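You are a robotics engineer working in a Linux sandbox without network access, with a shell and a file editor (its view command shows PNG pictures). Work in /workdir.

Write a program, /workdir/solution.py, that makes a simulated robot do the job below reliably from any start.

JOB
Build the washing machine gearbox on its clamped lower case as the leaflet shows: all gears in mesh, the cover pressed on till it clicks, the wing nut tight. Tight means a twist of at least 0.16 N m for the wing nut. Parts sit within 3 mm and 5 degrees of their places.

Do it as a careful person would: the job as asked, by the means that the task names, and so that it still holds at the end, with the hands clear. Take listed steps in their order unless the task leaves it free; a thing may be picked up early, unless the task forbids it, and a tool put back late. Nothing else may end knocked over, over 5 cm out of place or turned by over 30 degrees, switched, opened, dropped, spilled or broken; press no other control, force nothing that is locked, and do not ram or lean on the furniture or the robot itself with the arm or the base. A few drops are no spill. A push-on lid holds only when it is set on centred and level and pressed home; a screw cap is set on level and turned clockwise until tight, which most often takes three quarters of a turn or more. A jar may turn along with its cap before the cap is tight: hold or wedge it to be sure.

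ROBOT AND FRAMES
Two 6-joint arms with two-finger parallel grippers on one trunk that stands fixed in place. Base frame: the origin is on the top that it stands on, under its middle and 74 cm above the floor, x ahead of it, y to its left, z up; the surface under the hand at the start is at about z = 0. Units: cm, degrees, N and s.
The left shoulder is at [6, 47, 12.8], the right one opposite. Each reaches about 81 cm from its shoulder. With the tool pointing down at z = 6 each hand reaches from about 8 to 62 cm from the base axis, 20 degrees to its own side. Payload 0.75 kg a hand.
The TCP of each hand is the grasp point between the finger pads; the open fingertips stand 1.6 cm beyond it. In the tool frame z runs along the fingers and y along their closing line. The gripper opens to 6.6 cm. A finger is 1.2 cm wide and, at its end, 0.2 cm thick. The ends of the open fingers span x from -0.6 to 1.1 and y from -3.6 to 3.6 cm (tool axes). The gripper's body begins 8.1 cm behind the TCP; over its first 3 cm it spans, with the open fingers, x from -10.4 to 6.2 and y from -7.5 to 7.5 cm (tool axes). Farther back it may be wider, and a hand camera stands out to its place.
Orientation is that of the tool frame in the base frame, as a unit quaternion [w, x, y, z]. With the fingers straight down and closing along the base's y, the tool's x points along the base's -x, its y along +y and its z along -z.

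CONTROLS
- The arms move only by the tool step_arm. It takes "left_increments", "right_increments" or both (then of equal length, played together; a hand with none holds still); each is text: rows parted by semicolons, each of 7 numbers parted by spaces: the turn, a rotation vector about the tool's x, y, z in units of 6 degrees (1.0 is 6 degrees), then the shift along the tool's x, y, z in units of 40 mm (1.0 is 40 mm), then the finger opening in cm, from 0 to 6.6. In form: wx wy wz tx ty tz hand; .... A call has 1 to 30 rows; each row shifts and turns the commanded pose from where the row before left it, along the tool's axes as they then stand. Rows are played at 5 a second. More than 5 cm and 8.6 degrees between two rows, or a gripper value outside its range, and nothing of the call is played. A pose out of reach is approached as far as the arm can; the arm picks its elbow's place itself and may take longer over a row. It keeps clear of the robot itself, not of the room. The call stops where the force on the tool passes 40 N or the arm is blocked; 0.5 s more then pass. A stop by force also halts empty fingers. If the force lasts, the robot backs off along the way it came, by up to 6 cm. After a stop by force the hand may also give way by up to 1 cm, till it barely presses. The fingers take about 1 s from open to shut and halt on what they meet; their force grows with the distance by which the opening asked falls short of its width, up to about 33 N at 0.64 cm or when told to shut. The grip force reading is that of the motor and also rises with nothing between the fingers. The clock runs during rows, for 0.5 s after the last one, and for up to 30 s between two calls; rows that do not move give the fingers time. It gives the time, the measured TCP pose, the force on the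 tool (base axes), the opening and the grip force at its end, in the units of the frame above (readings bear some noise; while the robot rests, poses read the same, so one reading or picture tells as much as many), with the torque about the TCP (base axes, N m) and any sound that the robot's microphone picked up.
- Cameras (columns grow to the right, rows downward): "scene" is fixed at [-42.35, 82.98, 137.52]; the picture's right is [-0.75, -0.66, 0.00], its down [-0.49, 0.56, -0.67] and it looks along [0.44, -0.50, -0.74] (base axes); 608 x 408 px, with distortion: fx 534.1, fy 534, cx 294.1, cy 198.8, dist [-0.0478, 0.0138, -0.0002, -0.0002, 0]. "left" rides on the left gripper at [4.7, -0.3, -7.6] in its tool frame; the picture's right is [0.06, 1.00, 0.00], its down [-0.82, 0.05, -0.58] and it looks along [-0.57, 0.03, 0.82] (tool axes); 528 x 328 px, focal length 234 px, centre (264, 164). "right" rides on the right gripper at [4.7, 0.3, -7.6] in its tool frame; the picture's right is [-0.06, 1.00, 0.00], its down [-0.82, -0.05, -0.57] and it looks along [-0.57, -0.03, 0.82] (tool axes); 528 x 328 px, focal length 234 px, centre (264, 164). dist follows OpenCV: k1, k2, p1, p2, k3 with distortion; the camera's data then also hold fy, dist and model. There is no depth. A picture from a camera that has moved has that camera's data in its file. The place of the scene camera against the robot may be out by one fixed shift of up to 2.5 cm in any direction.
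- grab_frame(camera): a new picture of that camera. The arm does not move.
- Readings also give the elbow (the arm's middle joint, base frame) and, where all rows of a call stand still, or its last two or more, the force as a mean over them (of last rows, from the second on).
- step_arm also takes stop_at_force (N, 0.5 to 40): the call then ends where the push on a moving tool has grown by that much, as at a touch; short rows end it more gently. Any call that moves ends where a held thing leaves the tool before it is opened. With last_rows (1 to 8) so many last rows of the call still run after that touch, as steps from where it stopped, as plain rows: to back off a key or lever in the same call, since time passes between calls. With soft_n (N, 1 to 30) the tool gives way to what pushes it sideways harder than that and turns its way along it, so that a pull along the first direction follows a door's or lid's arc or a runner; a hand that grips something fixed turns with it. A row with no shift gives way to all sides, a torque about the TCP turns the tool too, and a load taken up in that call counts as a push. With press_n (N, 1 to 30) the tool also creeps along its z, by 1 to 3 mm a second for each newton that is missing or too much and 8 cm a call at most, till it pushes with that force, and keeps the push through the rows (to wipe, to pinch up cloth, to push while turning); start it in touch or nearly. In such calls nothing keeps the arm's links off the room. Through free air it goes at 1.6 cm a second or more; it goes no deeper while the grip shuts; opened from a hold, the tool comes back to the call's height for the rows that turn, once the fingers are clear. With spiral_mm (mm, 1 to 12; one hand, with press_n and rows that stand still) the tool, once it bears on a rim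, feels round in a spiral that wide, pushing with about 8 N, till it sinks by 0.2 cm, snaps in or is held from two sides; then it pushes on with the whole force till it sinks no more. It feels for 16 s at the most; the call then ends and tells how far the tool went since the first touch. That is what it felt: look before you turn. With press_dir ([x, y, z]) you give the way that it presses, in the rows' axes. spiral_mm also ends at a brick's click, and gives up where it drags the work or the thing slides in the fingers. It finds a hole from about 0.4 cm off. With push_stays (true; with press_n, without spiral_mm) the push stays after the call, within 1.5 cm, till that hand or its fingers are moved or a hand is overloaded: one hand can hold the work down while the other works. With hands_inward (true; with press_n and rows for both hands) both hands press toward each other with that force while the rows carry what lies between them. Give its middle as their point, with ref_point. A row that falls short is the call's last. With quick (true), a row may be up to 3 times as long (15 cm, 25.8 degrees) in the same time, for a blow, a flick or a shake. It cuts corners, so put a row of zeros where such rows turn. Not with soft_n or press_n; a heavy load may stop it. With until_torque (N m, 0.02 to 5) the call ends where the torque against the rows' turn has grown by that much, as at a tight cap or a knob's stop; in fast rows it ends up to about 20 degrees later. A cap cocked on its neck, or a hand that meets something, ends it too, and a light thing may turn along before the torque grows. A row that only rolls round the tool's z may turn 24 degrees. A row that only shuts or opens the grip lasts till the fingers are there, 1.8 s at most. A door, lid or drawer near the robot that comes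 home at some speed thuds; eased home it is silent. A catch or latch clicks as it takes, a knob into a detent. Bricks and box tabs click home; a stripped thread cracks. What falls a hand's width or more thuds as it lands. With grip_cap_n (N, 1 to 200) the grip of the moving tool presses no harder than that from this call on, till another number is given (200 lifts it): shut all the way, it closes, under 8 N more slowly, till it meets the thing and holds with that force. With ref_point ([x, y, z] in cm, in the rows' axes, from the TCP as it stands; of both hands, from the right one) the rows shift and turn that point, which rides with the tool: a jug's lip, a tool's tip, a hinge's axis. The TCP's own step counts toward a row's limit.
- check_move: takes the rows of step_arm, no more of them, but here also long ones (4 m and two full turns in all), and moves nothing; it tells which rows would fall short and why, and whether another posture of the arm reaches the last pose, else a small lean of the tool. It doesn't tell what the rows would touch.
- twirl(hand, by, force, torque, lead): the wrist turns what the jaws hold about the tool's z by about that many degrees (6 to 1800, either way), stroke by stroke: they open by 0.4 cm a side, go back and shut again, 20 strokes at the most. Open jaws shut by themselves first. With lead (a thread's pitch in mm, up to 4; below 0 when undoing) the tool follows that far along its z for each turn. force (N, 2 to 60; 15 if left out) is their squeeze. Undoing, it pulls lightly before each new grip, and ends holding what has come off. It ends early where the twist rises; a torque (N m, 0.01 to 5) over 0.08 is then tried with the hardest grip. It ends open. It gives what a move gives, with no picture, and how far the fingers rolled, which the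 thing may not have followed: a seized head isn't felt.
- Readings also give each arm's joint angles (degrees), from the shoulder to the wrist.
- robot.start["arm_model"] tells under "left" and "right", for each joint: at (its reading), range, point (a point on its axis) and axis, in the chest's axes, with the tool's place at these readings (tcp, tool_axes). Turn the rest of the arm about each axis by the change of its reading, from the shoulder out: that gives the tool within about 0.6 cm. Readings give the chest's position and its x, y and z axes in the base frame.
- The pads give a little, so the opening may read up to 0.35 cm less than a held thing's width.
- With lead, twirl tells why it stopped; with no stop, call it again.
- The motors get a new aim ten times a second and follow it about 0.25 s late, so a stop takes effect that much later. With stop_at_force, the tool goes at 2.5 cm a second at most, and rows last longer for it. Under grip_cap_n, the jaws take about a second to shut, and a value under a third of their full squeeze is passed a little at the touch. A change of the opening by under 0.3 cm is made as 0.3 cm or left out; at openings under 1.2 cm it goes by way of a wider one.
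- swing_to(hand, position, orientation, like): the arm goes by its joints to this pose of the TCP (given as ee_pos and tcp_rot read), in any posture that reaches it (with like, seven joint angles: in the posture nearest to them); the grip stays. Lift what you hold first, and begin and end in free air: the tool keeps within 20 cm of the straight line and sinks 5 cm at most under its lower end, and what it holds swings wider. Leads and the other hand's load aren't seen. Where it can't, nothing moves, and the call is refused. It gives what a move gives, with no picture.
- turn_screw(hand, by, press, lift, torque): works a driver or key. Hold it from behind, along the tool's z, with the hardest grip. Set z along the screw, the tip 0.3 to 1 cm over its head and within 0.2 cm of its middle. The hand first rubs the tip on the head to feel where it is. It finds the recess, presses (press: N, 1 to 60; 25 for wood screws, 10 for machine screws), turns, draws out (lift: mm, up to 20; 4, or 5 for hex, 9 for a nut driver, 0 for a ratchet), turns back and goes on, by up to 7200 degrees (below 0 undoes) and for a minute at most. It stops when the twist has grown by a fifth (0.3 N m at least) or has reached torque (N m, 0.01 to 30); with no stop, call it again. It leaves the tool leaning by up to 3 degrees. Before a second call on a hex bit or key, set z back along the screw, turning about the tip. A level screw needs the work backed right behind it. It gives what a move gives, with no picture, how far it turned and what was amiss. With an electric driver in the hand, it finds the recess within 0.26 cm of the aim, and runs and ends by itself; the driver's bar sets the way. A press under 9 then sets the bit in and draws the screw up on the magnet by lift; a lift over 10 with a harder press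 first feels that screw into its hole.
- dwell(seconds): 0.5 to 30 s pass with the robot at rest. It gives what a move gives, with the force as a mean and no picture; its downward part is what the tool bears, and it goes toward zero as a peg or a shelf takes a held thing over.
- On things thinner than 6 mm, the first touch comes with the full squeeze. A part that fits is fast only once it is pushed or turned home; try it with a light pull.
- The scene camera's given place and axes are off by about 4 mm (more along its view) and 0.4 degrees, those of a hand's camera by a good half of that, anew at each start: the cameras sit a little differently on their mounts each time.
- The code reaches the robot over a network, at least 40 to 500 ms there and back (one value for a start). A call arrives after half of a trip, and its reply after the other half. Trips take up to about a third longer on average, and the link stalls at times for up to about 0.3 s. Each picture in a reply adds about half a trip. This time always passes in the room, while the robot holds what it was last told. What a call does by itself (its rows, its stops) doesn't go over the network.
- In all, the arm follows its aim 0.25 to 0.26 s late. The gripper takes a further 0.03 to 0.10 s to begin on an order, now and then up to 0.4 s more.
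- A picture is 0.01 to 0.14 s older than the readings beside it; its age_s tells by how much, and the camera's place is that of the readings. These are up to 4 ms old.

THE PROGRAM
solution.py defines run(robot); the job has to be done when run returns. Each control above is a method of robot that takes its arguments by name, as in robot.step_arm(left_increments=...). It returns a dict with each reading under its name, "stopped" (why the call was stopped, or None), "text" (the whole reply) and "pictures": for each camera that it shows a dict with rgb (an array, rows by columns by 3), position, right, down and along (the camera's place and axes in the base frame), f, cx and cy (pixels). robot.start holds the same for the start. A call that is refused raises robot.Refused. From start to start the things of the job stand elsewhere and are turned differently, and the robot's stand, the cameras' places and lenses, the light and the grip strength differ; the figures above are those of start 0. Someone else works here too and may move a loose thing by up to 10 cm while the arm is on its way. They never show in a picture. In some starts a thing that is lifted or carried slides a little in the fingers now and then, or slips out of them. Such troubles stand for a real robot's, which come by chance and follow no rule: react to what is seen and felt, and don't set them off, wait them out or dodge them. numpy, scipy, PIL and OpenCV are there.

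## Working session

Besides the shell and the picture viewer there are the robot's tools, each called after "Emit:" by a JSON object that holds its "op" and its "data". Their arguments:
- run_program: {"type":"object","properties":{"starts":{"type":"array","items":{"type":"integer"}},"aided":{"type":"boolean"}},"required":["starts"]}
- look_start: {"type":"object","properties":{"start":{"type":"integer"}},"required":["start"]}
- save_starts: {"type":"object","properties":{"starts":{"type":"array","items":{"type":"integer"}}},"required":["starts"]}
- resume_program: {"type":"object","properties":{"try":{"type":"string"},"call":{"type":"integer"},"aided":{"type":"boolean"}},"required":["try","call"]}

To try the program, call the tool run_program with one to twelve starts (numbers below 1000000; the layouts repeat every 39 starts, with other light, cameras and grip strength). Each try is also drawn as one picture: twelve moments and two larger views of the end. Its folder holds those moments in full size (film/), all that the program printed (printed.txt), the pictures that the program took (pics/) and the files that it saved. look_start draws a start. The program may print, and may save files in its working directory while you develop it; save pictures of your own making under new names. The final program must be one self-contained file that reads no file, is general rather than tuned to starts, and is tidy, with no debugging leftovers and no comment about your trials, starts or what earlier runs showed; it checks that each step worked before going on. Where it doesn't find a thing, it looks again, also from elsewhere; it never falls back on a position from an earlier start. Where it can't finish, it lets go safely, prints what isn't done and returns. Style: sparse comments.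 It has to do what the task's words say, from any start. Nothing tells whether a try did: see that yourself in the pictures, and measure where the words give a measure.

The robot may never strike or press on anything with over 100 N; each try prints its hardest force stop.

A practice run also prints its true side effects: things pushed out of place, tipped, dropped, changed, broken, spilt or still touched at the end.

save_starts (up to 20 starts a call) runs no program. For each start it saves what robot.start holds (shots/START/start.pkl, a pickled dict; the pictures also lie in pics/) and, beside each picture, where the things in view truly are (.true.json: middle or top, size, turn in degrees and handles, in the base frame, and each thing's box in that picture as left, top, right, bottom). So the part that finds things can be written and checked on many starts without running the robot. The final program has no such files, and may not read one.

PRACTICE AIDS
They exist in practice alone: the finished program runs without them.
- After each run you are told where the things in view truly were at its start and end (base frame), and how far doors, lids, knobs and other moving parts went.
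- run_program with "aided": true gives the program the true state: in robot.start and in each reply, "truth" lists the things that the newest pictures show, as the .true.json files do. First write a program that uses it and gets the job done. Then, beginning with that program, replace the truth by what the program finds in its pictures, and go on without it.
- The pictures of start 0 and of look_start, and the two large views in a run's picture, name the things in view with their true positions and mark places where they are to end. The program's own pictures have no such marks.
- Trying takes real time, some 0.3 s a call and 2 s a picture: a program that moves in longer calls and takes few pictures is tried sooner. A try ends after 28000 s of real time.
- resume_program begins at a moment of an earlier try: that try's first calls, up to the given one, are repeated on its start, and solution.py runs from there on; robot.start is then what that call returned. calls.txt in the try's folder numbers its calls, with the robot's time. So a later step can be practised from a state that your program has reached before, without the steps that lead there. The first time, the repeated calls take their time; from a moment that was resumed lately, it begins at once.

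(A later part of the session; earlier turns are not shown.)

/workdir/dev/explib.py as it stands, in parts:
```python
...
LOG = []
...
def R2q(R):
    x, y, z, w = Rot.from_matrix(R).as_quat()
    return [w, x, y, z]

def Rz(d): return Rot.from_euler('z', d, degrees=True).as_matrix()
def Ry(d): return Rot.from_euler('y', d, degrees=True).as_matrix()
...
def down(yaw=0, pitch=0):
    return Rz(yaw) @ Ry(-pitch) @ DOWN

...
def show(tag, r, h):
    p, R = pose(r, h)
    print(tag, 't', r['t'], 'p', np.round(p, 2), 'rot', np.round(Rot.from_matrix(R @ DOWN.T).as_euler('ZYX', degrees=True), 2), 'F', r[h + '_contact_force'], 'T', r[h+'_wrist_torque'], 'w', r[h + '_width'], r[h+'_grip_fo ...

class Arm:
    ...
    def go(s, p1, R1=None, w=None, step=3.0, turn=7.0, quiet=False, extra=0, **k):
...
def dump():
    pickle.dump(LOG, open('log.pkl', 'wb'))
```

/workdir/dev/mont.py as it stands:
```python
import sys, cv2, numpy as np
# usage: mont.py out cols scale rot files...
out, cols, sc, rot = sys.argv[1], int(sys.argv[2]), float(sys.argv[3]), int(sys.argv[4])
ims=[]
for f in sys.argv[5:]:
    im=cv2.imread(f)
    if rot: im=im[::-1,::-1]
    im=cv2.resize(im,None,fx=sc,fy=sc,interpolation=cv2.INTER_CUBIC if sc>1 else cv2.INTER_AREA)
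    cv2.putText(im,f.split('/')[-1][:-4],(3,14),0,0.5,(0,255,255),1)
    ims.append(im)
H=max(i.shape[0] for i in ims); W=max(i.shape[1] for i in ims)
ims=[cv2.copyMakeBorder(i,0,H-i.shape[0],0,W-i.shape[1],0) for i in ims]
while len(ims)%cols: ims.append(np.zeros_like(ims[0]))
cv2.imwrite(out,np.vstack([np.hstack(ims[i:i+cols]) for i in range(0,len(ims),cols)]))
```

Emit:
{"op": "run_program", "data": {"starts": [1], "aided": true}}

```text
start 1: the program ran to its end; ended at 197 s after 125 calls; force stops 1, the hardest at 44 N; side effects: gb ring is still touched; picture: runs/005_start1/film.png
truly, at the start (base frame, cm): planet carrier middle [44.9, 16.6, 1.6], turned 95.0 degrees; planet gear middle [19.8, -10.4, 1.2], turned -31.0 degrees; planet gear middle [11.4, 18.1, 1.2], turned 34.0 degrees; planet gear middle [15.4, 2.2, 1.2], turned 160.0 degrees; planet gear middle [47.2, 2.5, 1.2], turned 26.0 degrees; sun gear shaft middle [34.5, 11.7, 4.0], turned 57.0 degrees; ring gear middle [53.7, 32.2, 0.8], turned -108.0 degrees; belt pulley middle [20.5, -31.3, 1.1], turned 173.0 degrees; gearbox cover middle [47.3, -23.4, 1.4], turned -96.0 degrees; wing nut middle [36.7, -40.8, 1.1], turned -121.0 degrees; leaflet middle [64.8, -1.2, 13.3], turned -90.0 degrees; white relay middle [37.7, 46.7, 1.9], turned -90.0 degrees; buzzer middle [42.7, 45.5, 1.8], turned -90.0 degrees; ceramic fuse middle [32.7, 52.5, 2.1], turned -90.0 degrees; control card middle [42.7, 51.0, 2.5], turned -90.0 degrees; rectifier module middle [37.7, 53.0, 2.1], turned -90.0 degrees
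truly, at the end (base frame, cm): planet carrier middle [44.9, 16.6, 1.6], turned 95.0 degrees; planet gear middle [19.8, -10.4, 1.2], turned -31.0 degrees; planet gear middle [11.4, 18.1, 1.2], turned 34.0 degrees; planet gear middle [15.4, 2.2, 1.2], turned 160.0 degrees; planet gear middle [47.2, 2.5, 1.2], turned 26.0 degrees; sun gear shaft middle [34.5, 11.7, 4.0], turned 57.0 degrees; ring gear middle [48.4, 33.8, 6.5], turned -125.0 degrees; belt pulley middle [20.5, -31.3, 1.1], turned 173.0 degrees; gearbox cover middle [47.5, -23.4, 1.4], turned -94.0 degrees; wing nut middle [36.7, -40.8, 1.1], turned -121.0 degrees; white relay middle [37.7, 46.7, 1.9], turned -90.0 degrees; control card middle [42.7, 51.0, 2.5], turned -90.0 degrees; pink parts block middle [37.7, 52.5, 1.2], turned -90.0 degrees; black film capacitor middle [42.7, 58.0, 2.5], turned -90.0 degrees; blue can capacitor middle [37.7, 58.7, 2.4], turned -90.0 degrees; leaflet middle [64.8, -1.2, 13.3], turned -90.0 degrees
F [1.6, -0.3, 3.1] T [0.16, 0.11, 0.03] w 6.6 0.1 q [51.2, 25.2, 0.0, 90.4, -0.4, 64.1, 0.2] stop None 
go [35.9   9.97 11.11] t 159.1 p [35.84 10.21  3.69] rot [-50.85  20.14   0.25] F [-6.4, 8.1, -1.1] T [-0.18, -0.03, 0.02] w 6.6 0.0 q [51.0, 44.4, 0.0, 60.3, -0.2, 95.4, 0.1] stop None 
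go [34.5 11.7 11.5] t 162.7 p [34.42 11.99  2.54] rot [18.79  0.85  1.88] F [5.6, -6.7, -1.8] T [0.11, 0.15, -0.02] w 6.6 0.0 q [50.9, 27.9, 0.0, 90.0, 0.1, 64.2, 69.6] stop None 
go [34.5 11.7 11.5] t 168.2 p [34.34 11.98  2.65] rot [-120.78    0.76   -1.81] F [2.5, -2.0, -1.7] T [-0.04, -0.1, 0.02] w 6.6 0.0 q [51.1, 27.7, 0.0, 90.1, -0.2, 64.2, -69.6] stop None 
go [32.51 14.17 11.8 ] t 171.8 p [32.38 14.31  3.22] rot [-5.120e+01 -2.328e+01  2.000e-02] F [4.7, -4.4, -0.8] T [0.11, 0.12, 0.03] w 6.6 0.1 q [51.1, 10.7, 0.0, 120.1, -0.1, 25.9, -0.1] stop None 
go [29.93 17.36 11.11] t 174.0 p [29.78 17.43  2.9 ] rot [-51.42 -48.8    0.58] F [3.3, -3.0, -3.4] T [0.15, 0.13, 0.02] w 6.6 0.0 q [51.6, 4.5, 0.0, 146.3, 2.3, -19.5, -2.0] stop None 
go [53.7 32.2  6.8] t 180.4 p [53.59 31.95  1.57] rot [-17.25  -1.04   0.04] F [-10.7, 1.4, 30.2] T [0.61, 0.36, 0.09] w 6.58 0.0 q [17.6, 35.3, 0.0, 78.8, -0.1, 64.8, 0.3] stop None 
go [55.33 31.69  6.5 ] t 182.3 p [54.86 31.57  1.25] rot [-15.16  19.85   0.74] F [-26.9, 6.8, 26.6] T [0.56, 0.21, 0.57] w 6.58 0.1 q [17.5, 56.6, 0.0, 41.6, 0.0, 101.7, 2.2] stop None 
go [53.7 32.2  6.8] t 184.9 p [53.71 31.32  1.9 ] rot [15.39 10.19  1.73] F [-9.5, 1.7, -0.6] T [-0.01, -0.13, 0.0] w 6.4 0.1 q [16.6, 43.3, 0.0, 64.2, 4.0, 82.1, 31.0] stop stopped in row 8 (left hand): the force on the tool passed its limit at 44 N (the readings are from after the stop); the commanded pose is now the measured one 
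go [53.7 32.2  6.8] t 189.3 p [53.62 32.15  5.06] rot [-87.01   0.78  -1.84] F [9.3, -2.6, -2.1] T [0.06, 0.06, -0.01] w 6.4 0.1 q [17.4, 34.8, 0.0, 72.7, -0.1, 74.6, -69.7] stop None 
go [51.28 32.95  7.24] t 192.8 p [51.13 33.03  5.88] rot [-1.713e+01 -2.310e+01 -2.000e-02] F [7.3, -1.7, -2.7] T [0.05, 0.21, 0.01] w 6.4 0.0 q [17.2, 15.8, 0.0, 105.9, 0.0, 35.2, 0.1] stop None 
go [47.85 34.02  6.94] t 194.9 p [47.84 34.04  5.91] rot [-16.82 -48.33  -0.14] F [5.9, -2.0, -3.6] T [0.04, 0.21, 0.0] w 6.42 0.0 q [17.4, 6.5, 0.0, 132.8, 2.3, -7.6, -1.9] stop None 
go [30. 35. 25.] t 196.5 p [46.9  34.32  6.95] rot [-15.74 -46.46  -0.63] F [4.8, -2.0, -5.1] T [0.01, -0.16, 0.01] w 6.42 0.1 q [17.5, 3.2, 0.0, 133.1, 13.5, -2.9, -12.3] stop None
```

```bash
cd /workdir && cut -c1-260 runs/005_start1/printed.txt
```

```text
case [40.89487215 -5.49489121  2.        ]
go [30. 35. 25.] t 1.9 p [30.04 34.63 24.89] rot [0.   0.92 0.57] F [5.6, -2.0, 3.4] T [0.11, 0.11, 0.08] w 6.6 0.1 q [27.3, -15.9, 0.0, 102.9, -0.1, 94.2, 27.3] stop None 
go [40.89 -5.49  9.  ] t 7.0 p [40.73 -5.57  7.63] rot [49.7   2.21  0.14] F [7.8, 8.8, 1.0] T [-0.12, 0.11, 0.02] w 6.6 0.0 q [50.0, 43.4, 0.0, 52.1, 0.1, 86.7, 0.2] stop None 
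go [42.22 -3.92  8.64] t 8.6 p [41.37 -4.82  9.19] rot [50.11  8.93  0.12] F [-6.2, -7.8, -1.5] T [0.15, -0.06, -0.02] w 6.6 0.1 q [50.0, 58.4, 0.0, 21.1, 0.1, 109.5, -0.1] stop None 
go [40.89 -5.49  9.  ] t 12.1 p [39.9  -6.49  7.42] rot [120.15  -2.98  -8.61] F [5.9, 7.6, 0.1] T [-0.18, 0.06, 0.01] w 6.6 0.1 q [50.2, 31.6, 0.0, 74.1, -0.2, 65.3, -69.7] stop None 
go [40.89 -5.49  9.  ] t 17.7 p [39.88 -6.63  7.53] rot [-19.99  -3.17   8.48] F [3.0, 4.0, -0.6] T [-0.09, 0.1, 0.01] w 6.6 0.0 q [50.0, 31.2, 0.0, 74.5, 0.1, 65.2, 69.7] stop None 
go [38.99 -7.76  9.34] t 21.2 p [37.89 -8.74  7.64] rot [ 49.81 -34.18   0.16] F [4.0, 5.8, -0.7] T [-0.14, 0.09, 0.02] w 6.6 0.1 q [50.2, 14.6, 0.0, 108.1, -0.1, 23.1, 0.4] stop None 
go [ 36.46 -10.77   8.79] t 23.4 p [ 35.63 -11.59   6.9 ] rot [ 50.33 -59.83  -0.16] F [3.4, 4.3, -1.7] T [-0.17, 0.15, -0.05] w 6.6 0.1 q [50.0, 10.4, 0.0, 133.6, -0.4, -23.7, 0.2] stop None 
go [40.89 -5.49 15.  ] t 26.3 p [39.11 -7.53 15.09] rot [ 5.004e+01 -1.104e+01  4.000e-02] F [-5.4, -5.9, -2.1] T [0.11, -0.14, -0.01] w 6.6 0.0 q [50.0, 24.5, 0.0, 71.2, 0.0, 73.4, -0.2] stop None 
go [40.89 -5.49 15.  ] t 30.4 p [39.17 -7.46 15.14] rot [-39.91   0.14  10.81] F [-0.2, 0.5, 1.5] T [-0.1, 0.13, 0.0] w 6.6 0.1 q [50.0, 24.8, 0.0, 70.6, 0.2, 73.8, 89.7] stop None 
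go [40.89 -5.49 12.  ] t 33.2 p [39.66 -6.91 12.55] rot [ 4.27 -7.9   8.22] F [1.0, 0.5, 2.2] T [-0.07, 0.06, -0.01] w 6.6 0.0 q [49.9, 26.7, 0.0, 72.5, 0.2, 69.5, 45.0] stop None 
go [36.41 -5.88 10.79] t 35.5 p [35.39 -7.33  8.99] rot [  0.38 -36.71   7.97] F [3.1, 5.8, -1.4] T [-0.13, 0.01, -0.11] w 6.6 0.1 q [64.5, 17.4, 0.0, 102.1, -43.2, 43.5, 89.0] stop None 
go [32.44 -6.23 11.49] t 37.5 p [31.35 -7.56  9.34] rot [ -2.76 -51.84  10.66] F [1.4, 5.4, -3.0] T [0.08, 0.12, 0.16] w 6.6 0.0 q [75.0, 16.3, 0.0, 111.6, -69.4, 49.8, 119.8] stop None 
go [ 47.3 -23.4   6.4] t 43.3 p [ 47.01 -24.05   5.08] rot [ 29.31 -10.46   4.16] F [1.3, 0.3, 2.9] T [-0.13, 0.12, 0.02] w 6.6 0.0 q [27.3, 21.9, 0.0, 95.3, 5.8, 52.6, -5.5] stop None 
go [ 48.49 -22.72   6.16] t 45.3 p [ 48.02 -23.28   4.68] rot [31.03  9.83  4.53] F [-8.3, -4.6, -0.4] T [0.1, -0.12, 0.04] w 6.6 0.0 q [27.8, 37.5, 0.0, 69.4, 4.0, 83.2, -3.6] stop None 
go [ 47.3 -23.4   6.4] t 48.8 p [ 46.52 -23.78   3.43] rot [100.31  -6.68  -6.39] F [7.0, 4.0, -2.0] T [-0.1, 0.15, 0.02] w 6.6 0.0 q [27.9, 24.0, 0.0, 95.1, 5.5, 52.8, -75.1] stop None 
go [ 47.3 -23.4   6.4] t 54.4 p [ 46.57 -23.9    3.49] rot [-39.96   0.91   9.56] F [3.0, 1.6, -2.2] T [-0.04, 0.01, 0.01] w 6.6 0.1 q [27.7, 23.8, 0.0, 95.5, 5.7, 52.4, 64.7] stop None 
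go [ 45.47 -24.45   6.93] t 57.8 p [ 44.77 -24.83   3.82] rot [ 27.36 -33.69   5.24] F [4.7, 3.0, -1.8] T [-0.01, 0.18, 0.02] w 6.6 0.1 q [27.4, 11.5, 0.0, 122.0, 22.5, 13.8, -21.8] stop None 
go [ 42.64 -26.06   6.9 ] t 59.5 p [ 44.15 -25.14   3.86] rot [ 26.79 -39.42   5.63] F [5.1, 2.3, -2.6] T [0.07, 0.11, 0.15] w 6.6 0.0 q [27.4, 9.8, 0.0, 127.6, 59.5, 6.1, -58.9] stop None 
go [ 36.7 -40.8   6.1] t 65.8 p [ 38.69 -40.03   5.69] rot [12.32  9.2   1.34] F [1.3, -0.1, 2.3] T [-0.09, 0.18, 0.06] w 6.6 0.1 q [11.3, 10.2, 0.0, 111.8, 1.3, 67.3, -1.6] stop None 
go [ 38.04 -40.53   5.86] t 67.8 p [ 39.69 -39.79   4.79] rot [12.77 29.57  1.6 ] F [-6.8, -0.8, -0.3] T [0.07, -0.16, -0.01] w 6.6 0.1 q [11.5, 25.7, 0.0, 94.4, 1.0, 89.5, -1.2] stop None 
go [ 36.7 -40.8   6.1] t 71.3 p [ 38.3  -40.07   4.44] rot [82.66  2.48 10.74] F [5.5, 1.2, -0.4] T [-0.08, 0.14, 0.0] w 6.6 0.1 q [11.4, 12.1, 0.0, 112.2, 1.2, 66.8, -71.7] stop None 
go [ 36.7 -40.8   6.1] t 76.8 p [ 38.3  -40.05   4.49] rot [-57.59   5.19  -9.66] F [4.6, 0.2, -1.9] T [-0.01, 0.0, 0.08] w 6.6 0.1 q [11.3, 11.9, 0.0, 112.3, 1.4, 66.7, 67.7] stop None 
go [ 34.63 -41.22   6.63] t 80.4 p [ 36.51 -40.48   5.58] rot [ 11.74 -14.35   1.42] F [5.5, 1.1, -1.0] T [-0.06, 0.16, 0.07] w 6.6 0.1 q [11.0, -6.5, 0.0, 134.2, 2.6, 38.0, -2.7] stop None 
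go [ 31.44 -41.86   6.6 ] t 82.8 p [ 33.4  -41.16   6.34] rot [ 10.94 -39.69   2.16] F [4.4, 0.9, -0.9] T [0.08, 0.2, 0.07] w 6.6 0.1 q [10.2, -22.6, 0.0, 157.4, 25.2, 6.2, -25.8] stop None 
go [ 20.5 -31.3   6.1] t 89.1 p [ 22.72 -31.04   8.12] rot [48.13  6.39  6.25] F [1.1, 0.0, 3.3] T [-0.15, 0.12, 0.04] w 6.6 0.1 q [39.3, -11.4, 0.0, 132.6, 5.6, 66.2, -11.0] stop None 
go [ 21.43 -30.29   5.86] t 91.0 p [ 23.18 -30.02   7.37] rot [51.06 26.36  7.58] F [-3.0, -3.6, -0.6] T [0.16, -0.14, -0.02] w 6.6 0.1 q [41.8, 5.0, 0.0, 119.6, 3.5, 82.6, -8.8] stop None 
go [ 20.5 -31.3   6.1] t 94.5 p [ 22.46 -30.81   7.48] rot [117.82  -3.47   9.6 ] F [3.4, 3.9, -0.2] T [-0.13, 0.09, 0.03] w 6.6 0.1 q [39.9, -9.8, 0.0, 132.5, 5.8, 66.1, -81.0] stop None 
go [ 20.5 -31.3   6.1] t 100.0 p [ 22.41 -30.92   7.52] rot [-22.36   8.77  -4.78] F [4.1, 3.1, -0.1] T [-0.07, 0.16, 0.0] w 6.6 0.0 q [39.7, -10.2, 0.0, 132.9, 6.0, 65.9, 58.7] stop None 
go [ 19.07 -32.85   6.63] t 103.3 p [ 21.01 -32.62   6.7 ] rot [32.44 -7.74  6.85] F [1.5, -6.0, -1.7] T [0.1, -0.08, 0.0] w 6.6 0.1 q [38.0, -25.4, 0.0, 147.8, 7.9, 49.6, 0.3] stop stopped in row 11 (right hand): the arm was blocked (upper arm on something ou
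go [ 16.86 -35.24   6.6 ] t 104.8 p [ 20.3  -33.15   5.46] rot [32.31 -7.47  6.8 ] F [0.5, 0.4, -3.4] T [0.13, -0.1, -0.04] w 6.6 0.1 q [38.0, -25.4, 0.0, 150.7, 8.3, 46.9, -0.1] stop stopped in row 3 (right hand): the arm was blocked (upper arm on something o
go [ 19.8 -10.4   6.2] t 110.8 p [ 19.97 -10.32   6.49] rot [69.22 -0.22 -0.29] F [1.0, 0.9, 1.3] T [-0.16, 0.1, -0.02] w 6.6 0.1 q [69.3, 13.4, 0.0, 104.7, -0.4, 61.7, 0.3] stop None 
go [20.28 -9.12  5.96] t 112.8 p [20.4  -9.29  5.91] rot [68.98 20.29 -0.46] F [-2.9, -7.1, -0.2] T [0.15, -0.1, 0.02] w 6.6 0.1 q [69.3, 28.7, 0.0, 84.1, -0.4, 87.5, 0.2] stop None 
go [ 19.8 -10.4   6.2] t 116.3 p [ 19.84 -10.53   5.17] rot [139.41   0.96   1.6 ] F [2.0, 6.5, -0.9] T [-0.16, 0.03, -0.01] w 6.6 0.1 q [69.4, 15.4, 0.0, 104.6, -0.5, 61.9, -69.7] stop None 
go [ 19.8 -10.4   6.2] t 121.8 p [ 19.86 -10.58   5.18] rot [-0.35  0.22 -1.72] F [2.4, 3.4, -1.6] T [0.0, 0.01, 0.01] w 6.6 0.2 q [69.4, 15.2, 0.0, 104.9, -0.4, 61.5, 69.8] stop None 
go [ 19.05 -12.38   6.73] t 125.4 p [ 19.04 -12.43   5.96] rot [ 69.51 -23.42  -0.25] F [1.2, 5.7, -0.4] T [-0.19, 0.03, 0.0] w 6.6 0.0 q [69.5, -0.9, 0.0, 129.2, -0.6, 28.3, 0.5] stop None 
go [ 17.91 -15.42   6.7 ] t 127.5 p [ 18.02 -15.38   6.15] rot [ 69.73 -48.79  -0.65] F [1.5, 4.5, -2.3] T [-0.18, 0.11, -0.03] w 6.6 0.0 q [69.4, -9.6, 0.0, 152.9, 2.0, -12.1, -2.2] stop None 
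go [ 30. -30.  25.] t 129.2 p [ 18.94 -17.01   7.4 ] rot [ 61.83 -44.68   3.14] F [-1.2, 0.9, -4.8] T [0.13, -0.12, -0.03] w 6.6 0.0 q [66.8, -15.2, 0.0, 151.6, 16.8, -1.2, -13.3] stop None 
go [44.9 16.6  7.6] t 134.7 p [44.89 16.56  7.94] rot [-37.81   0.04   0.11] F [1.5, -0.7, 2.5] T [0.12, 0.08, 0.01] w 6.6 0.0 q [38.1, 30.6, 0.0, 74.2, -0.1, 75.4, 0.2] stop None 
go [46.25 15.55  7.3 ] t 136.5 p [46.16 15.63  7.24] rot [-37.66  20.35   0.12] F [-11.0, 8.8, -1.1] T [-0.14, -0.1, -0.02] w 6.6 0.1 q [38.0, 54.6, 0.0, 34.3, 0.0, 111.5, 0.3] stop None 
go [44.9 16.6  7.6] t 140.0 p [44.72 16.71  5.87] rot [32.06  0.67  2.22] F [7.0, -5.3, 0.1] T [0.09, 0.16, 0.01] w 6.6 0.0 q [38.1, 33.1, 0.0, 74.1, 0.0, 75.3, 70.0] stop None 
go [44.9 16.6  7.6] t 145.6 p [44.62 16.71  5.99] rot [-107.67    0.82   -2.1 ] F [5.7, -3.3, -1.9] T [0.03, -0.07, -0.02] w 6.6 0.1 q [38.1, 32.7, 0.0, 74.6, -0.1, 75.0, -69.6] stop None 
go [42.9  18.16  8.04] t 149.2 p [42.72 18.22  6.84] rot [-3.787e+01 -2.316e+01  2.000e-02] F [6.9, -4.1, -1.3] T [0.06, 0.12, 0.01] w 6.6 0.1 q [38.1, 13.9, 0.0, 106.8, -0.2, 36.2, 0.3] stop None 
go [40.07 20.37  7.74] t 151.4 p [39.8  20.24  6.75] rot [-37.91 -48.28   0.11] F [4.7, -4.5, -2.5] T [0.1, 0.18, 0.01] w 6.6 0.0 q [38.7, 4.1, 0.0, 133.8, 6.4, -6.2, -5.8] stop None 
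go [34.5 11.7 11.5] t 157.2 p [34.53 11.77  4.48] rot [-51.08  -0.36   0.3 ] F [1.6, -0.3, 3.1] T [0.16, 0.11, 0.03] w 6.6 0.1 q [51.2, 25.2, 0.0, 90.4, -0.4, 64.1, 0.2] stop None 
go [35.9   9.97 11.11] t 159.1 p [35.84 10.21  3.69] rot [-50.85  20.14   0.25] F [-6.4, 8.1, -1.1] T [-0.18, -0.03, 0.02] w 6.6 0.0 q [51.0, 44.4, 0.0, 60.3, -0.2, 95.4, 0.1] stop None 
go [34.5 11.7 11.5] t 162.7 p [34.42 11.99  2.54] rot [18.79  0.85  1.88] F [5.6, -6.7, -1.8] T [0.11, 0.15, -0.02] w 6.6 0.0 q [50.9, 27.9, 0.0, 90.0, 0.1, 64.2, 69.6] stop None 
go [34.5 11.7 11.5] t 168.2 p [34.34 11.98  2.65] rot [-120.78    0.76   -1.81] F [2.5, -2.0, -1.7] T [-0.04, -0.1, 0.02] w 6.6 0.0 q [51.1, 27.7, 0.0, 90.1, -0.2, 64.2, -69.6] stop None 
go [32.51 14.17 11.8 ] t 171.8 p [32.38 14.31  3.22] rot [-5.120e+01 -2.328e+01  2.000e-02] F [4.7, -4.4, -0.8] T [0.11, 0.12, 0.03] w 6.6 0.1 q [51.1, 10.7, 0.0, 120.1, -0.1, 25.9, -0.1] stop None 
go [29.93 17.36 11.11] t 174.0 p [29.78 17.43  2.9 ] rot [-51.42 -48.8    0.58] F [3.3, -3.0, -3.4] T [0.15, 0.13, 0.02] w 6.6 0.0 q [51.6, 4.5, 0.0, 146.3, 2.3, -19.5, -2.0] stop None 
go [53.7 32.2  6.8] t 180.4 p [53.59 31.95  1.57] rot [-17.25  -1.04   0.04] F [-10.7, 1.4, 30.2] T [0.61, 0.36, 0.09] w 6.58 0.0 q [17.6, 35.3, 0.0, 78.8, -0.1, 64.8, 0.3] stop None 
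go [55.33 31.69  6.5 ] t 182.3 p [54.86 31.57  1.25] rot [-15.16  19.85   0.74] F [-26.9, 6.8, 26.6] T [0.56, 0.21, 0.57] w 6.58 0.1 q [17.5, 56.6, 0.0, 41.6, 0.0, 101.7, 2.2] stop None 
go [53.7 32.2  6.8] t 184.9 p [53.71 31.32  1.9 ] rot [15.39 10.19  1.73] F [-9.5, 1.7, -0.6] T [-0.01, -0.13, 0.0] w 6.4 0.1 q [16.6, 43.3, 0.0, 64.2, 4.0, 82.1, 31.0] stop stopped in row 8 (left hand): the force on the tool passed its limit at 44 N (the read
go [53.7 32.2  6.8] t 189.3 p [53.62 32.15  5.06] rot [-87.01   0.78  -1.84] F [9.3, -2.6, -2.1] T [0.06, 0.06, -0.01] w 6.4 0.1 q [17.4, 34.8, 0.0, 72.7, -0.1, 74.6, -69.7] stop None 
go [51.28 32.95  7.24] t 192.8 p [51.13 33.03  5.88] rot [-1.713e+01 -2.310e+01 -2.000e-02] F [7.3, -1.7, -2.7] T [0.05, 0.21, 0.01] w 6.4 0.0 q [17.2, 15.8, 0.0, 105.9, 0.0, 35.2, 0.1] stop None 
go [47.85 34.02  6.94] t 194.9 p [47.84 34.04  5.91] rot [-16.82 -48.33  -0.14] F [5.9, -2.0, -3.6] T [0.04, 0.21, 0.0] w 6.42 0.0 q [17.4, 6.5, 0.0, 132.8, 2.3, -7.6, -1.9] stop None 
go [30. 35. 25.] t 196.5 p [46.9  34.32  6.95] rot [-15.74 -46.46  -0.63] F [4.8, -2.0, -5.1] T [0.01, -0.16, 0.01] w 6.42 0.1 q [17.5, 3.2, 0.0, 133.1, 13.5, -2.9, -12.3] stop None 
```

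```bash
cd /workdir && python3 - <<'E'
import pickle, cv2, numpy as np
L=pickle.load(open('runs/005_start1/log.pkl','rb'))
for i,e in enumerate(L):
    ks=[k for k in e['read'] if not (k.startswith('left_') or k.startswith('right_') or k in('text','t','chest position','chest axes') or 'allow a turn' in k)]
    print(i,e['tag'],{k:e['read'][k] for k in ks if e['read'][k]})
    cv2.imwrite('tmp/e3_%02d.png'%i,e['pic']['rgb'][...,::-1])
E
python3 dev/mont.py tmp/a.png 3 1.2 1 tmp/e3_0[0-9].png tmp/e3_1[01].png
```

```text
0 case {}
1 case {'right hand out of reach, approached as far as the arm can': 'row 2 (row 2: the arm is stretched; short by 0.5 cm and 5.0 degrees)'}
2 case {}
3 case {}
4 case {}
5 case {}
6 case {}
7 case {}
8 case {}
9 case {}
10 case {}
11 gearbox cover {}
12 gearbox cover {}
13 gearbox cover {}
14 gearbox cover {}
15 gearbox cover {}
16 gearbox cover {'right hand out of reach, approached as far as the arm can': "row 2 (row 2: the arm can't take that pose from this posture; short by 0.6 cm and 5.0 degrees)"}
17 wing nut {}
18 wing nut {}
19 wing nut {}
20 wing nut {}
21 wing nut {}
22 wing nut {}
23 belt pulley {}
24 belt pulley {}
25 belt pulley {}
26 belt pulley {}
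27 belt pulley {'stopped': 'stopped in row 11 (right hand): the arm was blocked (upper arm on something outside); the commanded pose is now the measured one', 'hardest press of base, trunk or arm so far': '37 N', 'stops so far': 1, 'stopped in row 11 (right hand)': 'the arm was blocked (upper arm on something outside); the commanded pose is now the measured one'}
28 belt pulley {'stopped': 'stopped in row 3 (right hand): the arm was blocked (upper arm on something outside); the commanded pose is now the measured one', 'hardest press of base, trunk or arm so far': '50 N', 'stops so far': 2, 'stopped in row 3 (right hand)': 'the arm was blocked (upper arm on something outside); the commanded pose is now the measured one'}
29 planet gear {'hardest press of base, trunk or arm so far': '51 N', 'stops so far': 3}
30 planet gear {'hardest press of base, trunk or arm so far': '51 N', 'stops so far': 3}
31 planet gear {'hardest press of base, trunk or arm so far': '51 N', 'stops so far': 3}
32 planet gear {'hardest press of base, trunk or arm so far': '51 N', 'stops so far': 3}
33 planet gear {'hardest press of base, trunk or arm so far': '51 N', 'stops so far': 3}
34 planet gear {'hardest press of base, trunk or arm so far': '51 N', 'stops so far': 3}
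35 planet carrier {'hardest press of base, trunk or arm so far': '51 N', 'stops so far': 3}
36 planet carrier {'hardest press of base, trunk or arm so far': '51 N', 'stops so far': 3}
37 planet carrier {'hardest press of base, trunk or arm so far': '51 N', 'stops so far': 3}
38 planet carrier {'hardest press of base, trunk or arm so far': '51 N', 'stops so far': 3}
39 planet carrier {'hardest press of base, trunk or arm so far': '51 N', 'stops so far': 3}
40 planet carrier {'hardest press of base, trunk or arm so far': '51 N', 'stops so far': 3}
41 sun gear shaft {'hardest press of base, trunk or arm so far': '51 N', 'stops so far': 3}
42 sun gear shaft {'hardest press of base, trunk or arm so far': '51 N', 'stops so far': 3}
43 sun gear shaft {'hardest press of base, trunk or arm so far': '51 N', 'stops so far': 3}
44 sun gear shaft {'hardest press of base, trunk or arm so far': '51 N', 'stops so far': 3}
45 sun gear shaft {'hardest press of base, trunk or arm so far': '51 N', 'stops so far': 3}
46 sun gear shaft {'hardest press of base, trunk or arm so far': '51 N', 'stops so far': 3}
47 ring gear {'hardest press of base, trunk or arm so far': '51 N', 'stops so far': 3}
48 ring gear {'hardest press of base, trunk or arm so far': '51 N', 'stops so far': 3}
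49 ring gear {'stopped': 'stopped in row 8 (left hand): the force on the tool passed its limit at 44 N (the readings are from after the stop); the commanded pose is now the measured one', 'hardest press of base, trunk or arm so far': '51 N', 'stops so far': '4, the hardest at 44 N', 'stopped in row 8 (left hand)': 'the force on the tool passed its limit at 44 N (the readings are from after the stop); the commanded pose is now the measured one'}
50 ring gear {'hardest press of base, trunk or arm so far': '51 N', 'stops so far': '4, the hardest at 44 N'}
51 ring gear {'hardest press of base, trunk or arm so far': '51 N', 'stops so far': '4, the hardest at 44 N'}
52 ring gear {'hardest press of base, trunk or arm so far': '51 N', 'stops so far': '4, the hardest at 44 N'}
```

View /workdir/tmp/a.png

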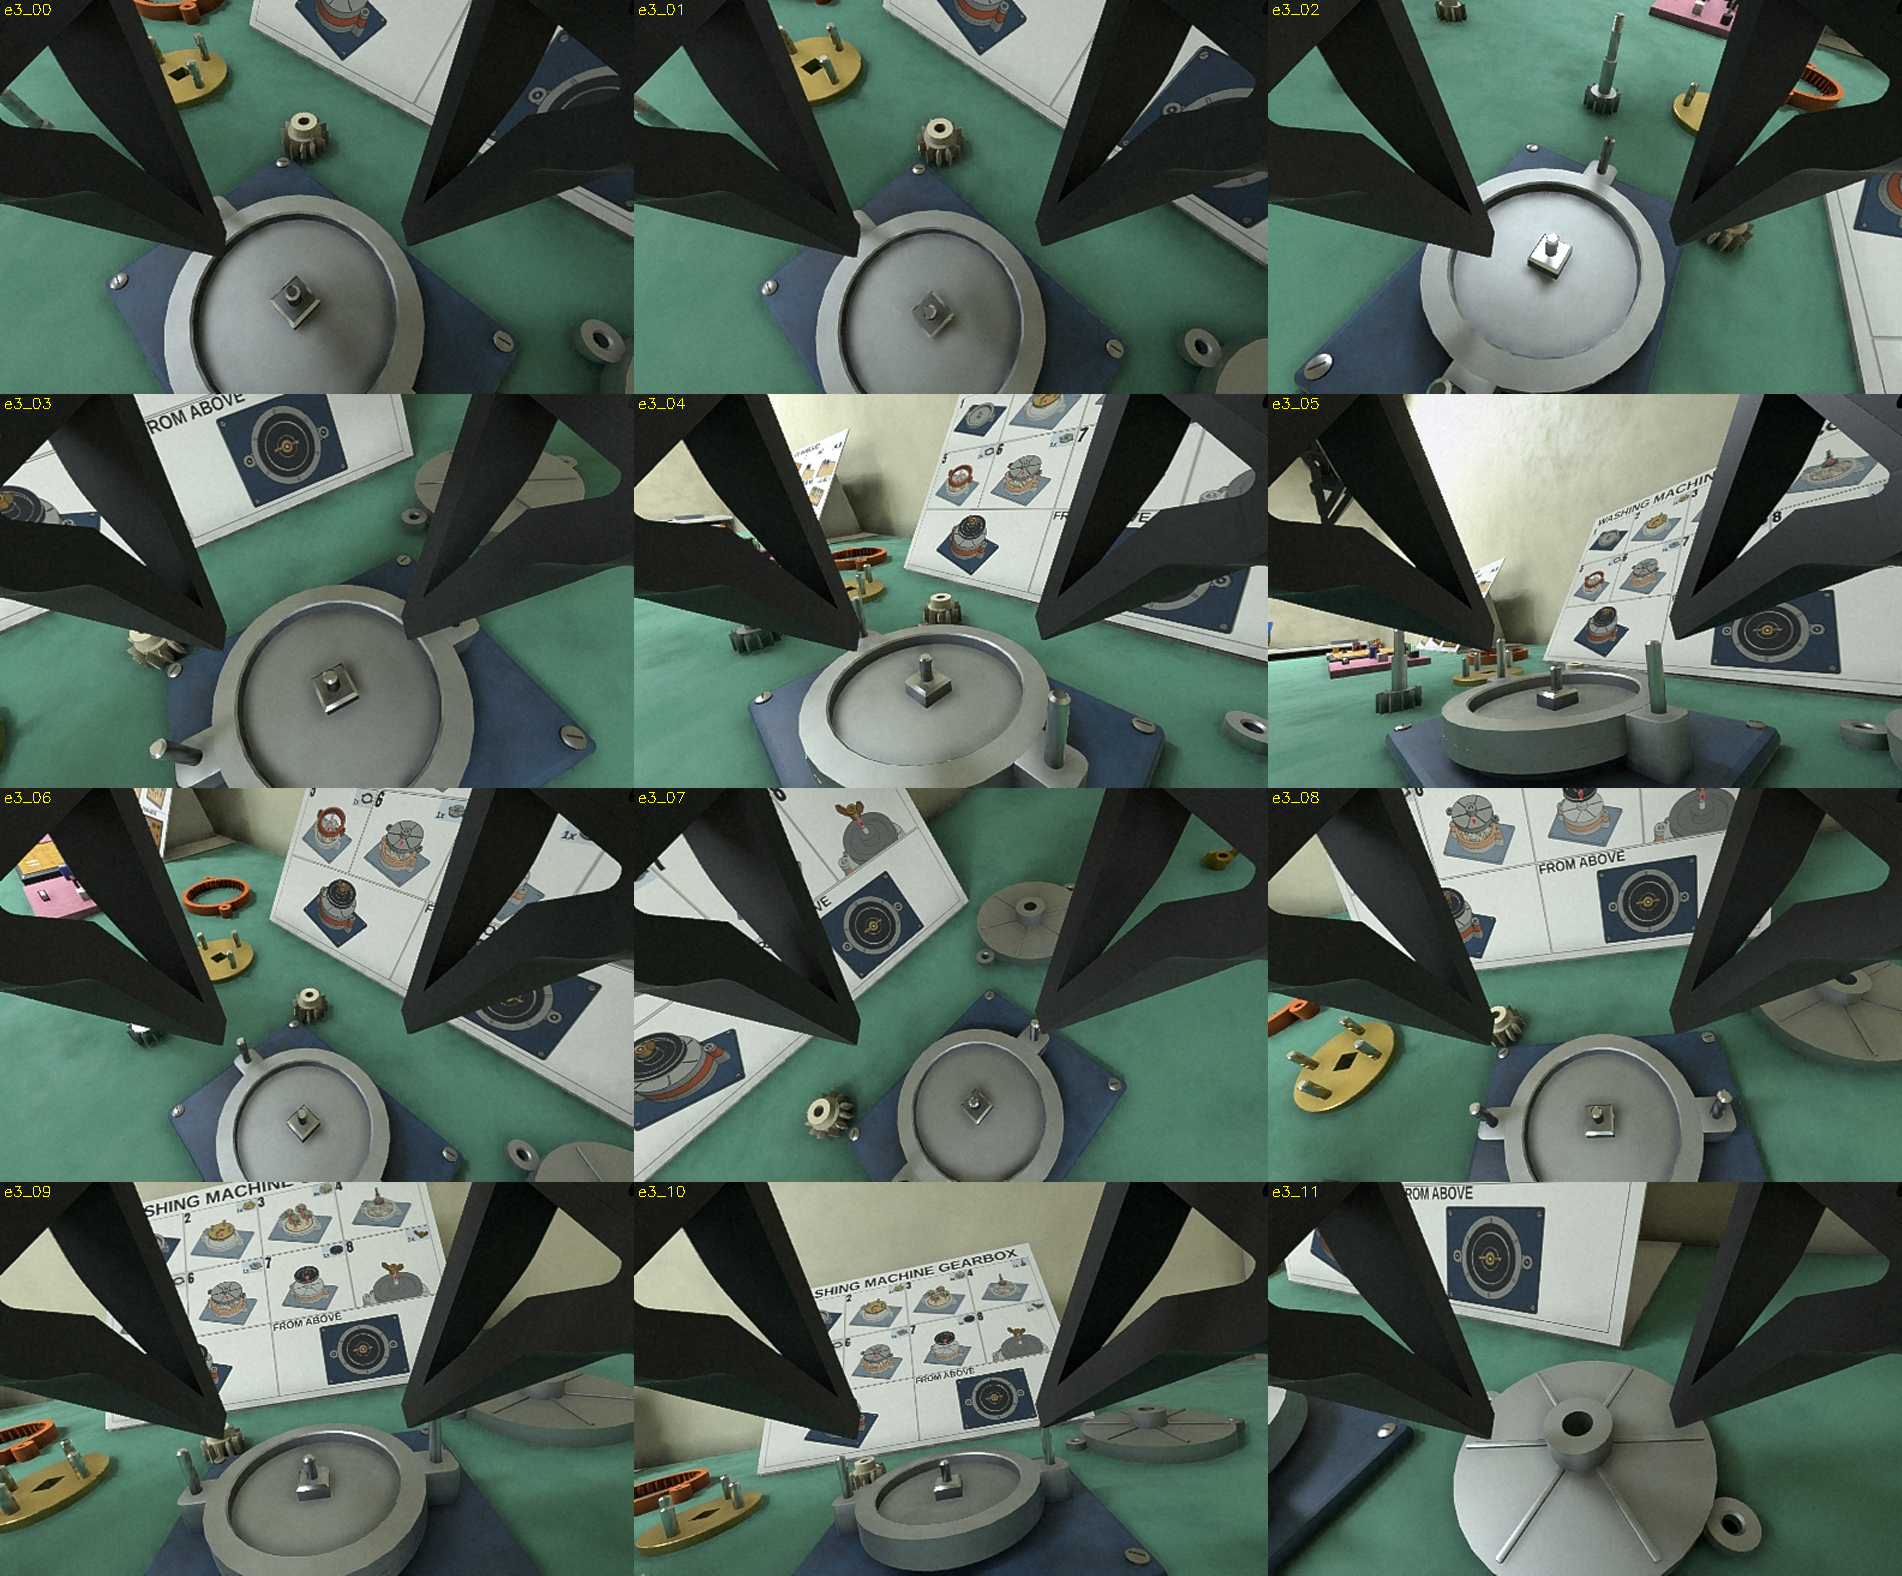

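```bash
cd /workdir && cat > dev/crop.py <<'E'
import sys, cv2, numpy as np
# usage: crop.py out cols scale x0 y0 x1 y1 files...   (coordinates in the picture turned by 180 degrees)
out, cols, sc = sys.argv[1], int(sys.argv[2]), float(sys.argv[3])
x0,y0,x1,y1=map(int,sys.argv[4:8])
ims=[]
for f in sys.argv[8:]:
    im=cv2.imread(f)[::-1,::-1][y0:y1,x0:x1]
    im=(255*(im/255.)**0.7).astype(np.uint8)
    im=cv2.resize(im,None,fx=sc,fy=sc,interpolation=cv2.INTER_CUBIC)
    cv2.putText(im,f.split('/')[-1][:-4],(3,14),0,0.5,(0,255,255),1)
    ims.append(im)
while len(ims)%cols: ims.append(np.zeros_like(ims[0]))
cv2.imwrite(out,np.vstack([np.hstack(ims[i:i+cols]) for i in range(0,len(ims),cols)]))
E
python3 dev/crop.py tmp/a.png 4 1.7 125 130 405 328 tmp/e3_{13,15,17,19,20,21,22,23,25,27,28,29,31,33,34,35,37,39,40,47,50,52,41,45}.png
```

```text
(no output)
```

View /workdir/tmp/a.png

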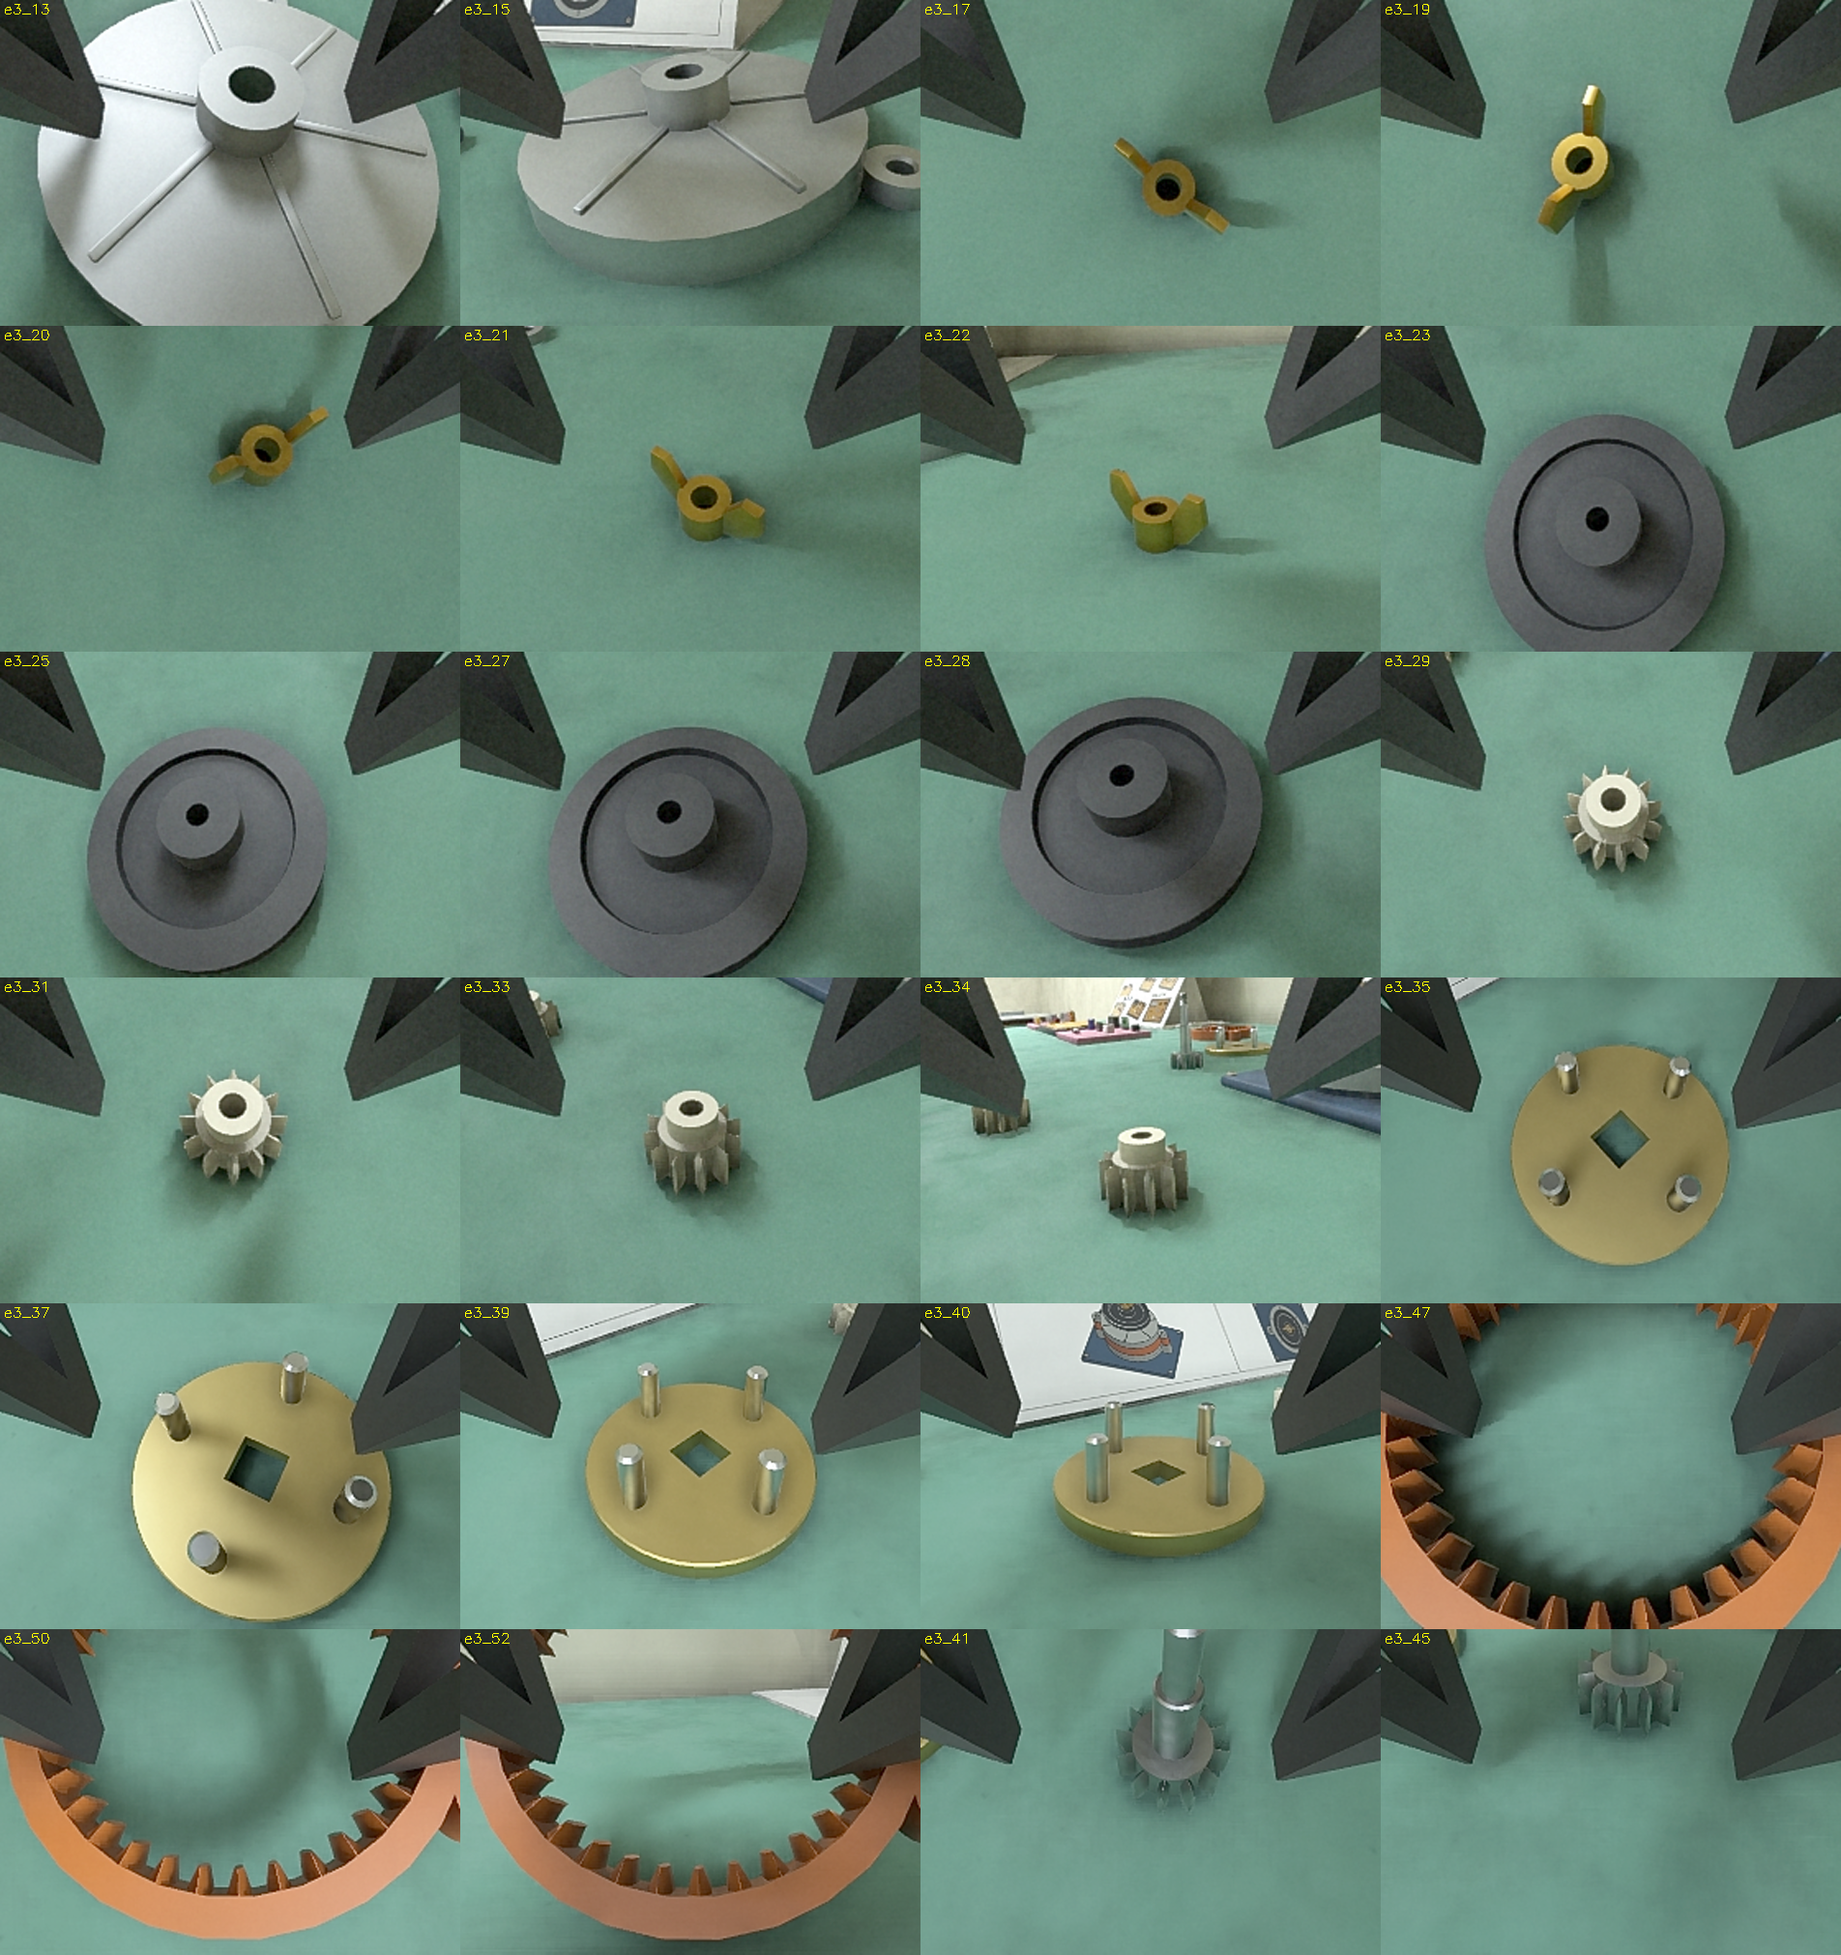

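```bash
cd /workdir && cat >> dev/explib.py <<'E'

SIDE = {'left': -1, 'right': 1}
def fk(h, q):
    s = SIDE[h]
    R = Rz(s * q[0]) @ Ry(q[1])
    p = np.array([6, -47 * s, 12.8]) + R @ [5.955, 0, 30]
    R = R @ Ry(q[2])
    p = p + 30 * R[:, 2]
    R = R @ Rz(s * q[3]) @ Ry(q[4]) @ Rz(s * q[5])
    return p + 19.97 * R[:, 2], R

def ik(h, p, R):
    s = SIDE[h]
    w = p - 19.97 * R[:, 2] - [6, -47 * s, 12.8]
    a = np.degrees(np.arctan2(w[1], w[0]))
    r, d, l1 = np.hypot(w[0], w[1]), np.linalg.norm(w), np.hypot(5.955, 30)
    off = np.degrees(np.arctan2(5.955, 30))
    up = np.degrees(np.arctan2(r, w[2]) - np.arccos((l1**2 + d*d - 900) / (2 * l1 * d)))
    el = np.degrees(np.arccos((d*d - l1**2 - 900) / (60 * l1)))
    M = (Rz(a) @ Ry(up + el)).T @ R
    e = Rot.from_matrix(M).as_euler('ZYZ', degrees=True)
    return np.array([s * a, up - off, el + off, s * e[0], e[1], s * e[2]])

def sync(A, p, R):
    A.r = A.robot.swing_to(hand=A.h, position=list(map(float, p)), orientation=list(map(float, R2q(R))))
    A.p, A.R = np.array(p, float), R
    show('swing', A.r, A.h)

def rec(A, tag):
    LOG.append(dict(tag=tag, h=A.h, read={k: v for k, v in A.r.items() if k not in ('pictures', 'truth')}, cmd=(A.p.copy(), A.R.copy())))
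E
cat > dev/e4.py <<'E'
def run(robot):
    L, R = Arm(robot, 'left'), Arm(robot, 'right')
    sync(L, [30, 35, 25], down())
    print(L.r['text'])
    c = np.array([39, -10, 14.])
    az = np.degrees(np.arctan2(37, 33))
    sync(R, c + [0, 0, 5], down(az)); rec(R, 'sw')
    R.go(c); rec(R, 'c')
    for i in range(3):
        R.r = robot.dwell(seconds=1); rec(R, 'dwell')
    rad, tan, up = Rz(az).T
    for name, d in (('z', up), ('rad', rad), ('tan', tan)):
        for k in list(range(1, 13)) + list(range(11, -13, -1)) + list(range(-11, 1)):
            R.go(c + d * k * (0.2 if name == 'z' else 0.1), quiet=True); rec(R, name)
    rng = np.random.default_rng(0)
    for i in range(40):
        R.go(c + rng.normal(size=3) * rng.choice([0.2, 1, 2]), Rot.from_rotvec(rng.normal(size=3) * 0.02).as_matrix() @ down(az), quiet=True); rec(R, 'rnd')
        if i % 4 == 0:
            R.r = robot.dwell(seconds=1); rec(R, 'dwell')
    dump()
E
cat dev/explib.py dev/e4.py > solution.py
```

```text
(no output)
```

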